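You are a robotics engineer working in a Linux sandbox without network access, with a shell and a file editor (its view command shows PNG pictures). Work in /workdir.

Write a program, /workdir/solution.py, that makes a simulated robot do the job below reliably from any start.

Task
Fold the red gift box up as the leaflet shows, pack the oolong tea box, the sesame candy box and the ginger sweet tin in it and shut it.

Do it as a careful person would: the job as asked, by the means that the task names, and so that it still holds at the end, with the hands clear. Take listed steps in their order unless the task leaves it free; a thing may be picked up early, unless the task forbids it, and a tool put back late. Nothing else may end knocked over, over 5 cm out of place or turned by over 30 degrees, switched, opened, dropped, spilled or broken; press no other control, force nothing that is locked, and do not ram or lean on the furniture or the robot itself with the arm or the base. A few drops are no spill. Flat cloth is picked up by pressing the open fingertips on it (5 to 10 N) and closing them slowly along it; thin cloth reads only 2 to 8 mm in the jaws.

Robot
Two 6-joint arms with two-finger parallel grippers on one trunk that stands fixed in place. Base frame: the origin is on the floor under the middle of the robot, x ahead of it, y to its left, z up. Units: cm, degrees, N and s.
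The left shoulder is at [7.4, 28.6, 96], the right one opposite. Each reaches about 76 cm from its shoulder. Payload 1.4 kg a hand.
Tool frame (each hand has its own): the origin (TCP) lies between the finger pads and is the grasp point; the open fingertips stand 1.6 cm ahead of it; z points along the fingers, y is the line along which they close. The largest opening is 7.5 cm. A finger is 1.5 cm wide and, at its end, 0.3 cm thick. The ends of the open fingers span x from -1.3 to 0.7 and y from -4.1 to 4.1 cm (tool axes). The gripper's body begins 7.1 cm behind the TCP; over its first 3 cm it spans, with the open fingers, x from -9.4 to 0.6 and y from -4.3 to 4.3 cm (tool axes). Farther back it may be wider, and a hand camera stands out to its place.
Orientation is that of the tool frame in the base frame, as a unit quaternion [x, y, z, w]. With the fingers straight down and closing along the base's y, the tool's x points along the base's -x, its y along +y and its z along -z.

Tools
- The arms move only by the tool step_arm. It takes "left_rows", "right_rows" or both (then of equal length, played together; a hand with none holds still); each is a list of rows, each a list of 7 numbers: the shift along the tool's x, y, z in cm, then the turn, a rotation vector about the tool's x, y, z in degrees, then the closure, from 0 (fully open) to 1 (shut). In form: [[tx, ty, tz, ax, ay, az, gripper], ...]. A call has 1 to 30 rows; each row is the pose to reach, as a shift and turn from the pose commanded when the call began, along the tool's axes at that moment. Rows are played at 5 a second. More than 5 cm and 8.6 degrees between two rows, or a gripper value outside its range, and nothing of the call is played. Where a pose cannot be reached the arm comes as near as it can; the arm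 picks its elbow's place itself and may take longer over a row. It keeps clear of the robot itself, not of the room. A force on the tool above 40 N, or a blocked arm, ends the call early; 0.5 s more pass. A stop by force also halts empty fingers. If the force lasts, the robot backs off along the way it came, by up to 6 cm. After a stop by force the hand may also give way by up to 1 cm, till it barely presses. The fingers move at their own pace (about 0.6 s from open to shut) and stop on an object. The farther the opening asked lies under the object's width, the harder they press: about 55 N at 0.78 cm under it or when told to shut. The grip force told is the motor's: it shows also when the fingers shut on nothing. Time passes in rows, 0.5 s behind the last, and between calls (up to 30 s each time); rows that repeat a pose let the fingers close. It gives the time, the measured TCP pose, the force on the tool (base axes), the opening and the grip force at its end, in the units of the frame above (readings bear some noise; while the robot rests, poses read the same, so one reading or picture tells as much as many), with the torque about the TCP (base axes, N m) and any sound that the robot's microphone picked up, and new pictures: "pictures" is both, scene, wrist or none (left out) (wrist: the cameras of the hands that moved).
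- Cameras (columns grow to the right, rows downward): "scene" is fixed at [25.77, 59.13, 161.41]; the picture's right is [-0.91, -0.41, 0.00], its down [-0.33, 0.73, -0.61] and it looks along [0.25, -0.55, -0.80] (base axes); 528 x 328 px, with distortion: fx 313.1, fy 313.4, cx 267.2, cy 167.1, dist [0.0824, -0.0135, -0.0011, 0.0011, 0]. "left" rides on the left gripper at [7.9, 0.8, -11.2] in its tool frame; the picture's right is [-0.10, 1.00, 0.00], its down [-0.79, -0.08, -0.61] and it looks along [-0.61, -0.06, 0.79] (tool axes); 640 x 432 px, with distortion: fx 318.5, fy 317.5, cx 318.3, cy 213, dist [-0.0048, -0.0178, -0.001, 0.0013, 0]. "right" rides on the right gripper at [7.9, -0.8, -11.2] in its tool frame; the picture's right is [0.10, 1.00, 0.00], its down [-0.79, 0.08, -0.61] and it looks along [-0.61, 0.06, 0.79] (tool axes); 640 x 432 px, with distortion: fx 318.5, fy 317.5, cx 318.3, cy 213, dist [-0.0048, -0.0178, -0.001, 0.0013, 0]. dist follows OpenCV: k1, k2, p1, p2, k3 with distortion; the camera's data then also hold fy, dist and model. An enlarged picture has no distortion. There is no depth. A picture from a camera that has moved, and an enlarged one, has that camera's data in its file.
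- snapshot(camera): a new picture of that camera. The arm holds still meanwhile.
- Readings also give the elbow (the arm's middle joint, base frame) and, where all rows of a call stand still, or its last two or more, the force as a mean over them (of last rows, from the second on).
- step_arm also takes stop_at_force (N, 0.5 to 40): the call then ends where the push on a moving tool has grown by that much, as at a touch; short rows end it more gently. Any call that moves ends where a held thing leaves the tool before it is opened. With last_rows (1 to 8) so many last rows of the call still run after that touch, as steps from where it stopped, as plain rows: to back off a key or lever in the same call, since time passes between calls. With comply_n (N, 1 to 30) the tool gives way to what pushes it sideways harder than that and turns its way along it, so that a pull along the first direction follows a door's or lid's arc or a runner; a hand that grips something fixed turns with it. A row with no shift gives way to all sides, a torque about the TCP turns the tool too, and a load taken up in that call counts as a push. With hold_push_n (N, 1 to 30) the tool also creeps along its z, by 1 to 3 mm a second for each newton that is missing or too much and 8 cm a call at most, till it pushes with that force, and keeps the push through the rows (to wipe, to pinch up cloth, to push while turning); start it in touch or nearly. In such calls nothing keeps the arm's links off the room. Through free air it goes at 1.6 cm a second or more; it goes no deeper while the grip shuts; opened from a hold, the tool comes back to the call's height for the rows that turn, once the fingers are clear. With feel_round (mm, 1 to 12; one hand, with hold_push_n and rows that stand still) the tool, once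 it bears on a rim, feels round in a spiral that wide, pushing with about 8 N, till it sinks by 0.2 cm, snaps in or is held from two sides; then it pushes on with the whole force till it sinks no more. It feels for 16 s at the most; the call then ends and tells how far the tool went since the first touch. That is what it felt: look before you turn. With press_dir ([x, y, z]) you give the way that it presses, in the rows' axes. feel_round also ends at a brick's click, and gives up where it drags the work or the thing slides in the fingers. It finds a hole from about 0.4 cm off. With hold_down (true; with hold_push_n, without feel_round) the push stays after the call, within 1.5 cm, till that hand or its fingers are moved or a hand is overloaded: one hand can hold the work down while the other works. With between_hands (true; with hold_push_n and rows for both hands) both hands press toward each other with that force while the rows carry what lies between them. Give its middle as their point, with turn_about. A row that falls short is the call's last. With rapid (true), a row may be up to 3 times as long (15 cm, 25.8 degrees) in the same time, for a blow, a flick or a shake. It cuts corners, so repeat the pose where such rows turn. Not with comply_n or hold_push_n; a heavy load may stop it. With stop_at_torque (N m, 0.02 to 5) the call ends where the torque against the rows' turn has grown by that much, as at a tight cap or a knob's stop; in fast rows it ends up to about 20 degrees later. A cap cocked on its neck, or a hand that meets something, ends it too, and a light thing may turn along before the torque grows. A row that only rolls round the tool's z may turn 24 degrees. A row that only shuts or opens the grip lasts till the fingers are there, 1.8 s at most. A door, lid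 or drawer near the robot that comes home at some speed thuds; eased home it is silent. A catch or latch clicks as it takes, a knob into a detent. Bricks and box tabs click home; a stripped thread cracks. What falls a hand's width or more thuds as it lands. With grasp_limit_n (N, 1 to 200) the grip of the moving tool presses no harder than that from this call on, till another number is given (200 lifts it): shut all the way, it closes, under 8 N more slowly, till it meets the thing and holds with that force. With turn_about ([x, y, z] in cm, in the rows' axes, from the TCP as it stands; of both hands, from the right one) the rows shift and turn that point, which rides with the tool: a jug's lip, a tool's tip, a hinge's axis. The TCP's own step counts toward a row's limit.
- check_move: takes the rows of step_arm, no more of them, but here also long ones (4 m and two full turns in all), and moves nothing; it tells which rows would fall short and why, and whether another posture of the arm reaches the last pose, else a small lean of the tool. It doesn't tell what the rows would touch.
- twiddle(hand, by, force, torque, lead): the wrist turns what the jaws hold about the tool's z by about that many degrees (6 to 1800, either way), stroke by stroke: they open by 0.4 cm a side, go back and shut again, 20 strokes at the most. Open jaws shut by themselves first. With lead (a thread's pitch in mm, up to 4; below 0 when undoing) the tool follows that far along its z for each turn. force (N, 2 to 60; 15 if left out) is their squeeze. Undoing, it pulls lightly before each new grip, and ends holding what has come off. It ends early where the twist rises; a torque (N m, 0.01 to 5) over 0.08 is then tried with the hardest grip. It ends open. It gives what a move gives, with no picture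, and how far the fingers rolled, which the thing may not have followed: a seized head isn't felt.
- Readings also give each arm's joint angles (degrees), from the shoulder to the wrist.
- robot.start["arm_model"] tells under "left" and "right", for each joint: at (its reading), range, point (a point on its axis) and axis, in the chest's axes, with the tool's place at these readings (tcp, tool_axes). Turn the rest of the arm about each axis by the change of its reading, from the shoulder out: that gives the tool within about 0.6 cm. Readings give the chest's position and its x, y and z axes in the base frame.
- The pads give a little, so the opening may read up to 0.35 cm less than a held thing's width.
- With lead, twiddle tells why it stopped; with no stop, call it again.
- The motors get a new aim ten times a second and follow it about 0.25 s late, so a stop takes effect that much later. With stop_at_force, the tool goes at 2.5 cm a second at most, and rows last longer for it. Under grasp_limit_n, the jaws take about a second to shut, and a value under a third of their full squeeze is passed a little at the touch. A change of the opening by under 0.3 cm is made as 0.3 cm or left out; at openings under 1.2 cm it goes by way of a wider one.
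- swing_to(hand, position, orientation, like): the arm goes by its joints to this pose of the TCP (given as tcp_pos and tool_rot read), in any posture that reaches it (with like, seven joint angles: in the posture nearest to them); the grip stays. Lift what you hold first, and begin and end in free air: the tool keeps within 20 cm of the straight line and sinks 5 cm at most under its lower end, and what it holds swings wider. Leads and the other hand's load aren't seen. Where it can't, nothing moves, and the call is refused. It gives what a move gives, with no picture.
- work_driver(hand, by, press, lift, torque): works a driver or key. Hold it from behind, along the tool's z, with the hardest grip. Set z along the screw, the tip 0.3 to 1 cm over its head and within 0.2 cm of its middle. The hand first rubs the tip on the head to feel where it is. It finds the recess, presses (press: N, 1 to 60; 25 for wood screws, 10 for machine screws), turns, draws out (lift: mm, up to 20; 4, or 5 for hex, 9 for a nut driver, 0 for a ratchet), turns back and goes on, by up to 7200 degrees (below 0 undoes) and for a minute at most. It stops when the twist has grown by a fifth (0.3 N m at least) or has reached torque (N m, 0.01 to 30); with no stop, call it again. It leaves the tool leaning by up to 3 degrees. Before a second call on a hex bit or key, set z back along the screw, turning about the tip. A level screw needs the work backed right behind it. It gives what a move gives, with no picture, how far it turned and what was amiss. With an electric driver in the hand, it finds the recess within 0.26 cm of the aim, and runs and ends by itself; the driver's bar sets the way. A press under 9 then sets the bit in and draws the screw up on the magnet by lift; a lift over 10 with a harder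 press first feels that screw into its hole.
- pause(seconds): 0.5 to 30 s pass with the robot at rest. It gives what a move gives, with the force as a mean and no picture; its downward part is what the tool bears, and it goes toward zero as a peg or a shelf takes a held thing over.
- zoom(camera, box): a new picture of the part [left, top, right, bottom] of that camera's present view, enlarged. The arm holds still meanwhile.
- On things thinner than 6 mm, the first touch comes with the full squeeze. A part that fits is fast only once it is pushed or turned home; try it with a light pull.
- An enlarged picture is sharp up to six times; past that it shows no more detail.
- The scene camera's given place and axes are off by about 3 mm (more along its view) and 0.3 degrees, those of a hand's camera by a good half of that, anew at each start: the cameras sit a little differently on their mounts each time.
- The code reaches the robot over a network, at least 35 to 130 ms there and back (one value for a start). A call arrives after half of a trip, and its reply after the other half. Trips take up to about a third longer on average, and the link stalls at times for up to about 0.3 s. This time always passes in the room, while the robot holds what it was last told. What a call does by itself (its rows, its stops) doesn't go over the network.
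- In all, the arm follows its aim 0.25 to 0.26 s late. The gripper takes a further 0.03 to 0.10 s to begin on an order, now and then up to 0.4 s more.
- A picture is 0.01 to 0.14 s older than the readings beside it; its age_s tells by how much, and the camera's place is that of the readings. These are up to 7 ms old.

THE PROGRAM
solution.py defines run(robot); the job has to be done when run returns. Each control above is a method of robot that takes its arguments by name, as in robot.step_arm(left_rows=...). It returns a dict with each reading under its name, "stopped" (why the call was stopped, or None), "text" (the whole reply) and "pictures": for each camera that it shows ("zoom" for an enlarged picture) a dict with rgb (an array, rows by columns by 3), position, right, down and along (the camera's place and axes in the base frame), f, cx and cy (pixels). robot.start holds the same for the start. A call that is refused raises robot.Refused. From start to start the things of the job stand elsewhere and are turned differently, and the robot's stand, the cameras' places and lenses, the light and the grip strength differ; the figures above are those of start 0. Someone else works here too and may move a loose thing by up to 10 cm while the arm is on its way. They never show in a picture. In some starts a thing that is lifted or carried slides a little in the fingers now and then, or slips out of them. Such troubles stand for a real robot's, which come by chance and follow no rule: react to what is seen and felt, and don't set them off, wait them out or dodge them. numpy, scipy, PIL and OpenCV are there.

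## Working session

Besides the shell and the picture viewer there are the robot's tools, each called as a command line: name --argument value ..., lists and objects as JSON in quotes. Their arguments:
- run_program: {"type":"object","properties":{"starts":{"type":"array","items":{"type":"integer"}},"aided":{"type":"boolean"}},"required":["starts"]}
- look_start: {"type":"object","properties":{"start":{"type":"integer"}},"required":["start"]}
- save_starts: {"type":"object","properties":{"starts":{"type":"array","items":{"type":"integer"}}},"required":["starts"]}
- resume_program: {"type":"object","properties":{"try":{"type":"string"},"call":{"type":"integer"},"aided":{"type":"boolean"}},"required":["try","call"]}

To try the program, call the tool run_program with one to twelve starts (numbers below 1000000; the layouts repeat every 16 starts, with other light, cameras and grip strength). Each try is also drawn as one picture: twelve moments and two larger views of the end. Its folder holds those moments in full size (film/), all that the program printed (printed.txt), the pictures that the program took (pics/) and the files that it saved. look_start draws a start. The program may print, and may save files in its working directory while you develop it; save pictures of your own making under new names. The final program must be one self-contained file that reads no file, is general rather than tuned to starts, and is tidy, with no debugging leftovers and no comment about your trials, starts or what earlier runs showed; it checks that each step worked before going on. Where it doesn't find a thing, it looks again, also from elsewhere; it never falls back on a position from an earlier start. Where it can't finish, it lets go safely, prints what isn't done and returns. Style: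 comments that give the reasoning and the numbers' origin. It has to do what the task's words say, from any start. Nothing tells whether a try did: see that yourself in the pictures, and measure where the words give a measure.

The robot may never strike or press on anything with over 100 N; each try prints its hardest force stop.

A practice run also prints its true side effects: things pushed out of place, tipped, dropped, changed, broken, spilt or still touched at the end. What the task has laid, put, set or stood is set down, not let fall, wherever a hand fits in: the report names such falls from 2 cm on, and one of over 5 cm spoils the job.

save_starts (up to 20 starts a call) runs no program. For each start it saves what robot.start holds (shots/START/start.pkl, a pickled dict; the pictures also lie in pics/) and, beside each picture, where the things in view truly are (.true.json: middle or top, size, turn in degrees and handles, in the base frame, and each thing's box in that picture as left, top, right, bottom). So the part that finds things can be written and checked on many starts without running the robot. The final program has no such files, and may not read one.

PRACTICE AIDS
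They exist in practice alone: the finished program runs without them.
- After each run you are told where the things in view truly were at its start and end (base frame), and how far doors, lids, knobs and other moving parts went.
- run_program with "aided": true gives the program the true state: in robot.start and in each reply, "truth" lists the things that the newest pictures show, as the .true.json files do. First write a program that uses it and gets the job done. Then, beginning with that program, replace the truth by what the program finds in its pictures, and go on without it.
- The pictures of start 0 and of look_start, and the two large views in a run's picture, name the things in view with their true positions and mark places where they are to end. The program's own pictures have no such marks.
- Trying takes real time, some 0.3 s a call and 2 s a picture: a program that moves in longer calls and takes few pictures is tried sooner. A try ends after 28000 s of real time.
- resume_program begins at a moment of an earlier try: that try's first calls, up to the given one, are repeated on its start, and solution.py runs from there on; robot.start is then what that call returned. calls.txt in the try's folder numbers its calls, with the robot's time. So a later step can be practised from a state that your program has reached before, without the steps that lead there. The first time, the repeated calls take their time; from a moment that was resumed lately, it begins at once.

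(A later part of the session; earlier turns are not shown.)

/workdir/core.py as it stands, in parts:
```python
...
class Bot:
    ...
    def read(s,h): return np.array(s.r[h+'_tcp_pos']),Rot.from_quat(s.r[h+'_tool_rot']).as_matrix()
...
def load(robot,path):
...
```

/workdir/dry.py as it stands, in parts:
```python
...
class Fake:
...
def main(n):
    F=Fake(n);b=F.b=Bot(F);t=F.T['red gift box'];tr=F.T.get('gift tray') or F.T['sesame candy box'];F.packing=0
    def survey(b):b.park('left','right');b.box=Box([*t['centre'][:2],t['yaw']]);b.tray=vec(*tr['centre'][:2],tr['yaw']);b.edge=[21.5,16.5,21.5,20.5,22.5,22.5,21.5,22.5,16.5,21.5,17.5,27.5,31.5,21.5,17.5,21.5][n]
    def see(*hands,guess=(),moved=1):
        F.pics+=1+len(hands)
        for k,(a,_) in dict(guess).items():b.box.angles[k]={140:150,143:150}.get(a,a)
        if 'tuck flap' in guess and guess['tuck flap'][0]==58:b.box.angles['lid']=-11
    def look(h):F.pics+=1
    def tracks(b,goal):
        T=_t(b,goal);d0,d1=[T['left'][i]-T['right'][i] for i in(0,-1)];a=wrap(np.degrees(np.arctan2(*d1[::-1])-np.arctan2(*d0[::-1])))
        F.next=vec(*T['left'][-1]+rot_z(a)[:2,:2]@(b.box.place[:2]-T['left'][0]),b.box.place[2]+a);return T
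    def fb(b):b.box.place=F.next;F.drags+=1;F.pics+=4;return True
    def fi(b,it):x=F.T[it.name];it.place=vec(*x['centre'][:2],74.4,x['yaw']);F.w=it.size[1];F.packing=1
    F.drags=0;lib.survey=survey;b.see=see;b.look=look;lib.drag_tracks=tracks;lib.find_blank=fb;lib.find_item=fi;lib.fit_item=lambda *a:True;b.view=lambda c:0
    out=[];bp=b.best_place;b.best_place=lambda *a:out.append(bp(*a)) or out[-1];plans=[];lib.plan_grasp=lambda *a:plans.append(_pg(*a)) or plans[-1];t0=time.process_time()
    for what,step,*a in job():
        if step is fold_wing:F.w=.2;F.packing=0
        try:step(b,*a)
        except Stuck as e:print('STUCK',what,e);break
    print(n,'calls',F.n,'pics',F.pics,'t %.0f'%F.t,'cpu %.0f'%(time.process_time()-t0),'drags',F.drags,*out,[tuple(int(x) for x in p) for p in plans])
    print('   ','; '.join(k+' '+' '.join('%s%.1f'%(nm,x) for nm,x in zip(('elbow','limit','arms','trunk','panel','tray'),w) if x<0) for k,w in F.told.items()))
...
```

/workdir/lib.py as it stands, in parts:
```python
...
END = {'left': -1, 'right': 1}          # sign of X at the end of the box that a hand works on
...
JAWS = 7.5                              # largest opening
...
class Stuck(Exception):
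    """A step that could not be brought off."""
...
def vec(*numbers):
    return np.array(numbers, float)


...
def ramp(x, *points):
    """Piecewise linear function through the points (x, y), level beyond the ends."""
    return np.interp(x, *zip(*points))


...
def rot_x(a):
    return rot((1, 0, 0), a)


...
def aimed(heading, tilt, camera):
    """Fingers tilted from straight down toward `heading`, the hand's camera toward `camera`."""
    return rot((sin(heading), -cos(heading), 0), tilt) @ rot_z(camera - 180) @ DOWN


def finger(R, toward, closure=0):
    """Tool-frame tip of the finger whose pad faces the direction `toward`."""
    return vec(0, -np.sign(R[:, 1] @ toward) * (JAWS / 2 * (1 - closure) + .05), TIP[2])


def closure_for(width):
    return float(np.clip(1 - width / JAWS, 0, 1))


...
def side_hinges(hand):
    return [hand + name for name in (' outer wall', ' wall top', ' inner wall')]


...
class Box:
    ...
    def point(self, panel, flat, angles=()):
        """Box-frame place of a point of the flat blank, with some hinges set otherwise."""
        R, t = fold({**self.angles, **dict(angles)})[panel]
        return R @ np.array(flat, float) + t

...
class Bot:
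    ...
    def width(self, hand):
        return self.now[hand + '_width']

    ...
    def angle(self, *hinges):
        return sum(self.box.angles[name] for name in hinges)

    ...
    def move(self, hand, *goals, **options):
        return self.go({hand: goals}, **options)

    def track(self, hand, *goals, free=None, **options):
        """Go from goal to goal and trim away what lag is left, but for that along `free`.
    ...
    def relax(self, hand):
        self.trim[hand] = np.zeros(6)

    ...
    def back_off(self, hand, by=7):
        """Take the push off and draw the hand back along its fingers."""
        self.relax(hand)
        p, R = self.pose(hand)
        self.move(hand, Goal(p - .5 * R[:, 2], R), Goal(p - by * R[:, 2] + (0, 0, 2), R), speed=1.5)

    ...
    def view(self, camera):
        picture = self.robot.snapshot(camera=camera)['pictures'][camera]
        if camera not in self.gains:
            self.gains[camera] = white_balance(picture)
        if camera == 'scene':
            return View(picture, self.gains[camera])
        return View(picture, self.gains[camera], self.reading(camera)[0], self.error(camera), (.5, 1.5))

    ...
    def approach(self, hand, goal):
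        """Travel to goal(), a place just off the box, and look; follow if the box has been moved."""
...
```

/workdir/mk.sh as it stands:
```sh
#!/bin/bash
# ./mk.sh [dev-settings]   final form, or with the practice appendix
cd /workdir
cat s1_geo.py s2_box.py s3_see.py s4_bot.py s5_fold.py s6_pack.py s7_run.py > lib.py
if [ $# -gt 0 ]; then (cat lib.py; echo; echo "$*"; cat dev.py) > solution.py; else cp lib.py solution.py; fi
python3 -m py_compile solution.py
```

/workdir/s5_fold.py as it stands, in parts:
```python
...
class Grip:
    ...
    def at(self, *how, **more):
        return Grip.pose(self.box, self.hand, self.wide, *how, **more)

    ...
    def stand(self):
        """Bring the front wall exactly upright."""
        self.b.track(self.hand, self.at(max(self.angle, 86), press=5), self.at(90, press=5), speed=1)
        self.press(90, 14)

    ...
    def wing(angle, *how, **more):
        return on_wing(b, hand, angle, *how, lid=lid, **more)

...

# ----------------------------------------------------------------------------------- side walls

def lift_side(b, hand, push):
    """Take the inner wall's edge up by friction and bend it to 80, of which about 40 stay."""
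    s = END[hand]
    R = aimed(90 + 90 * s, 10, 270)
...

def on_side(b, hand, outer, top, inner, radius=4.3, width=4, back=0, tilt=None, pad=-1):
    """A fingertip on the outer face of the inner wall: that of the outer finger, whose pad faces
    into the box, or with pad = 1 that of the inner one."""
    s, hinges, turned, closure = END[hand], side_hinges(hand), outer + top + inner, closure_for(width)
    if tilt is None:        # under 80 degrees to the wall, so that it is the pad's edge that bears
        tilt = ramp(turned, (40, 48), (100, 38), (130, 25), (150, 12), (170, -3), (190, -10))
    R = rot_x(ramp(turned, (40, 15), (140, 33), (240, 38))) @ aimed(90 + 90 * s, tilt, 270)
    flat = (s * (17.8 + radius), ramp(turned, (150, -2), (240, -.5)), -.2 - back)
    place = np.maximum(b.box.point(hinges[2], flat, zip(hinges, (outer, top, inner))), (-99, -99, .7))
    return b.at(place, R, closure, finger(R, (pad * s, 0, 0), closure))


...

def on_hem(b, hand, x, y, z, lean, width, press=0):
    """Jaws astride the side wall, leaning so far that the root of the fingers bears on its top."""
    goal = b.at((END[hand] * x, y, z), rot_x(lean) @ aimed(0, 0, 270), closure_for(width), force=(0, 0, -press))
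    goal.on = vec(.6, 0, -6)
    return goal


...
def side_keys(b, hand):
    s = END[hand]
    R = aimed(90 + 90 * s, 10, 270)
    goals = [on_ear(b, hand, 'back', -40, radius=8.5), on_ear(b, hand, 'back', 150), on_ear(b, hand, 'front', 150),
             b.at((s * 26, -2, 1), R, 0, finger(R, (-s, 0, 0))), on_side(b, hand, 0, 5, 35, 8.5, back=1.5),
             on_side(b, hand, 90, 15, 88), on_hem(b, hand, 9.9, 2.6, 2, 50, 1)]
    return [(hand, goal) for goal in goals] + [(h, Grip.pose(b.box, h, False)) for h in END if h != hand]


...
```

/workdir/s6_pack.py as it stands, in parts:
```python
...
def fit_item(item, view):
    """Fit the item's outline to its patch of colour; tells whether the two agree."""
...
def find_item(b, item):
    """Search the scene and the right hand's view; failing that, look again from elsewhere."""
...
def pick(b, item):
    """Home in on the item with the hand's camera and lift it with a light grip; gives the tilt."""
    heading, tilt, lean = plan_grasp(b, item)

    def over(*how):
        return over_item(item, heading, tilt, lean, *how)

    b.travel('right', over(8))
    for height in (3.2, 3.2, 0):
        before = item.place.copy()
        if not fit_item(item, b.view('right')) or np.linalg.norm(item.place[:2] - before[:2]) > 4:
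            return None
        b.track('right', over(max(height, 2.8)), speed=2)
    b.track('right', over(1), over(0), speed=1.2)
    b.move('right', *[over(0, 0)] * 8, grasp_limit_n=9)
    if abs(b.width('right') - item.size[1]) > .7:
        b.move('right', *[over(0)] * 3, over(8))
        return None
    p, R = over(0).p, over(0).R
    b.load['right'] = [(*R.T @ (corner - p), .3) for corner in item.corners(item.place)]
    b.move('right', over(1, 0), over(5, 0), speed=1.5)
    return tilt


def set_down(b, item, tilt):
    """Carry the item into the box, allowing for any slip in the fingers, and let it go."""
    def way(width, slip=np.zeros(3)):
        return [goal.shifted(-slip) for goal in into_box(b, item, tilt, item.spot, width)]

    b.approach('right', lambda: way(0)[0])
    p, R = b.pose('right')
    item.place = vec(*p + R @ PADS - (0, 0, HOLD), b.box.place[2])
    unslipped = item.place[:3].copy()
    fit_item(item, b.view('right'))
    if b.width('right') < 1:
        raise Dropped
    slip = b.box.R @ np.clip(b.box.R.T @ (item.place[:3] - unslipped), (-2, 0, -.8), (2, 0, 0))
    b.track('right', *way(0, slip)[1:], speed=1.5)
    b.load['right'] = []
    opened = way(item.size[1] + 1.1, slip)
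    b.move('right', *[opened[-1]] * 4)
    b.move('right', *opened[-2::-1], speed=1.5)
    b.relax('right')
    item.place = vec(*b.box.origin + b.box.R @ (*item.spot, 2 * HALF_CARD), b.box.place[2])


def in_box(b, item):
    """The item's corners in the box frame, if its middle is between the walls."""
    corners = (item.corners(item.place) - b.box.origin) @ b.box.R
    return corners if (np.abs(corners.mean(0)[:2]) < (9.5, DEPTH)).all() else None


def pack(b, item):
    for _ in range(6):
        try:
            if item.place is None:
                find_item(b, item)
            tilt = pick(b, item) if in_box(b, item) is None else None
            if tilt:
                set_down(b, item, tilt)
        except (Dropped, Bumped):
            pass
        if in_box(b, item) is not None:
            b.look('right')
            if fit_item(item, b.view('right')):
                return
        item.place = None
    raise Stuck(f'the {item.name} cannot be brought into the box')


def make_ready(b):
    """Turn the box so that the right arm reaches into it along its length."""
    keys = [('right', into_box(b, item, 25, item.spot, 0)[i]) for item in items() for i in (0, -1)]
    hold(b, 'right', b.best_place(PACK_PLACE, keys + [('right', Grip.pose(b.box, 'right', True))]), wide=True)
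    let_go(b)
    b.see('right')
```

```bash
cd /workdir; python3 - <<'EOF'
s=open('s5_fold.py').read()
a=s.index('def on_side(');c=s.index('def on_hem(')
new='''def on_side(b, hand, outer, top, inner, radius=4.3, width=4, back=0, pad=-1, square=False):
    """A fingertip on the outer face of the inner wall: that of the outer finger, whose pad faces
    into the box, or with pad = 1 that of the inner one. Only the pads grip, so the fingers stand
    a little off square to the wall, toward the side on which the pad's edge bears."""
    s, hinges, turned, closure = END[hand], side_hinges(hand), outer + top + inner, closure_for(width)
    tilt = (180 - turned if square else
            ramp(turned, (40, 48), (100, 38), (130, 25), (HAND_OVER, 10)) if pad < 0 else
            ramp(turned, (HAND_OVER, 37), (190, 6), (235, -4)))
    R = rot_x(ramp(turned, (40, 15), (140, 33), (240, 38))) @ aimed(90 + 90 * s, tilt, 270)
    flat = (s * (17.8 + radius), ramp(turned, (150, -2), (240, -.5)), -.2 - back)
    place = np.maximum(b.box.point(hinges[2], flat, zip(hinges, (outer, top, inner))), (-99, -99, .7))
    return b.at(place, R, closure, finger(R, (pad * s, 0, 0), closure))


def roll_side(b, hand):
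    """Raise the outer wall and roll the inner wall over the ears into the box.

    The inner wall is folded first, so that its far corner passes under the lid's wing. Bent 30
    beyond where it stays, it presses on the pad hard enough for that to draw the outer wall up.
    """
    hinges = side_hinges(hand)
    start = np.array([b.angle(name) for name in hinges])
    inner = np.clip(start[2] + 30, 82, 102)

    def side(*how, **more):
        return on_side(b, hand, *how, **more)

    def rise(low, high, **more):
        return [side(outer, 15, inner, **more) for outer in np.arange(high, low + 3, -11)[::-1]]

    far, off = ramp(start.sum(), (90, 8.5), (130, 4.3)), ramp(start.sum(), (90, 1.5), (130, 3))
    b.approach(hand, lambda: side(*start, far, back=off))
    b.track(hand, side(*start, (far + 4.3) / 2, back=1.3), side(*start, back=.8), side(*start), speed=1.5)
    folded = vec(start[0] + 10, 14, inner - 5)
    over = (max(folded[0], HAND_OVER - 15 - inner), 15, inner)
    b.track(hand, *[side(*angles) for angles in np.linspace(start, folded, 6)[1:]], *rise(folded[0], over[0]), speed=1.5)
    # Shut and opened again, the jaws change fingers: the outer one comes to lie outside the box.
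    b.move(hand, *[side(*over, width=width, square=True) for width in (4, 3, 2, 1, 0)], speed=1)
    b.move(hand, *[side(*over, width=width, pad=1, square=True) for width in (1.5, 3, 4.5, 6, JAWS)], speed=1)
    b.track(hand, side(*over, width=JAWS, pad=1), *rise(over[0], 87, width=JAWS, pad=1), speed=1.5)
    b.see(hand, guess=dict(zip(hinges, ((82, 25), (13, 5), (inner, 15)))))
    if b.angle(hinges[0]) < 60:
        return False
    if b.grip.angle < 90:
        b.grip.stand()
    way = np.linspace((89, 15, inner), (90, 11, 136), 5)[1:]
    b.track(hand, *[side(*angles, 4.1, JAWS, pad=1) for angles in way], speed=.7, turn=4)
    return True


'''
s=s[:a]+new+s[c:]
s=s.replace("on_side(b, hand, 90, 15, 88), on_hem","on_side(b, hand, 90, 15, 88, width=JAWS, pad=1), on_hem")
s=s.replace('''# ----------------------------------------------------------------------------------- side walls
''','''# ----------------------------------------------------------------------------------- side walls

HAND_OVER = 155     # the inner wall's angle to the table at which the other finger takes over

''')
open('s5_fold.py','w').write(s)
EOF
./mk.sh; (python3 dry.py 15 &  python3 dry.py 3; wait)
```

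```text
15 calls 489 pics 133 t 1111 cpu 21 drags 1 [45. 17.  0.] [ 43.  22. -88.] [ 44.5  12.5 -90. ] [  41.   12. -122.] [ 42.5  12.  -91. ] [ 42.5  12.  -91. ] [ 41.  11. -92.] [(210, 25, 0), (210, 40, 0), (180, 40, 0)]
    __init__:1073l trunk-0.1; __init__:1074l trunk-0.1; carry:1107l trunk-0.0
3 calls 488 pics 133 t 1108 cpu 22 drags 1 [44. 17.  0.] [ 43.  25. -88.] [ 44.5  12.5 -90. ] [  41.   12. -122.] [ 42.5  12.  -91. ] [ 42.5  12.  -91. ] [ 41.  11. -92.] [(282, 25, 10), (282, 40, 0), (180, 40, 0)]
    fold_back:1375r tray-1.7; fold_back:1384r tray-0.2; __init__:1073l trunk-0.1; __init__:1074l trunk-0.1; carry:1107l trunk-0.0
```

```bash
cd /workdir; python3 - <<'EOF'
s=open('s6_pack.py').read()
a=s.index('def in_box(');c=s.index('def make_ready(')
new='''def astray(b, item):
    """How far the item's corners lie from where they are meant to."""
    corners = (item.corners(item.place) - b.box.origin) @ b.box.R
    half = np.abs(corners[:, :2] - item.spot).max(0)
    return (half - np.array(item.size[:2]) / 2).max()


def pack(b, item):
    """An item that slips out, or comes to lie in the others' room, is found and picked up again."""
    tilt = None
    for tolerance in (1.3, 1.3, 1.3, 1.6, 1.6, 2, 2, 3):
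        try:
            if not b.load['right']:
                if item.place is None or not fit_item(item, b.view('right')):
                    find_item(b, item)
                if astray(b, item) < tolerance:
                    return
                tilt = pick(b, item)
            if b.load['right']:
                set_down(b, item, tilt)
        except (Dropped, Bumped):
            if abs(b.width('right') - item.size[1]) > .7 or not b.load['right']:
                b.load['right'], item.place = [], None
            b.back_off('right')
    raise Stuck(f'the {item.name} cannot be brought into the box')


'''
s=s[:a]+new+s[c:]
s=s.replace('''    b.move('right', *opened[-2::-1], speed=1.5)
    b.relax('right')
''','''    b.move('right', *opened[-2::-1], speed=1.5)
    b.relax('right')
    b.see('right')
''')
s=s.replace('''            return None
        b.track('right', over(max''','''            item.place = None
            return None
        b.track('right', over(max''')
open('s6_pack.py','w').write(s)
d=open('dry.py').read()
d=d.replace("lib.fit_item=lambda *a:True","lib.fit_item=lambda *a:True")
EOF
./mk.sh; python3 dry.py 15
./mk.sh "MODE='truth';FILM=('roll_side','drag','pick','set_down','fold_back')"
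```

```text
15 calls 489 pics 136 t 1111 cpu 21 drags 1 [45. 17.  0.] [ 43.  22. -88.] [ 44.5  12.5 -90. ] [  41.   12. -122.] [ 42.5  12.  -91. ] [ 42.5  12.  -91. ] [ 41.  11. -92.] [(210, 25, 0), (210, 40, 0), (180, 40, 0)]
    __init__:1073l trunk-0.1; __init__:1074l trunk-0.1; carry:1107l trunk-0.0
```

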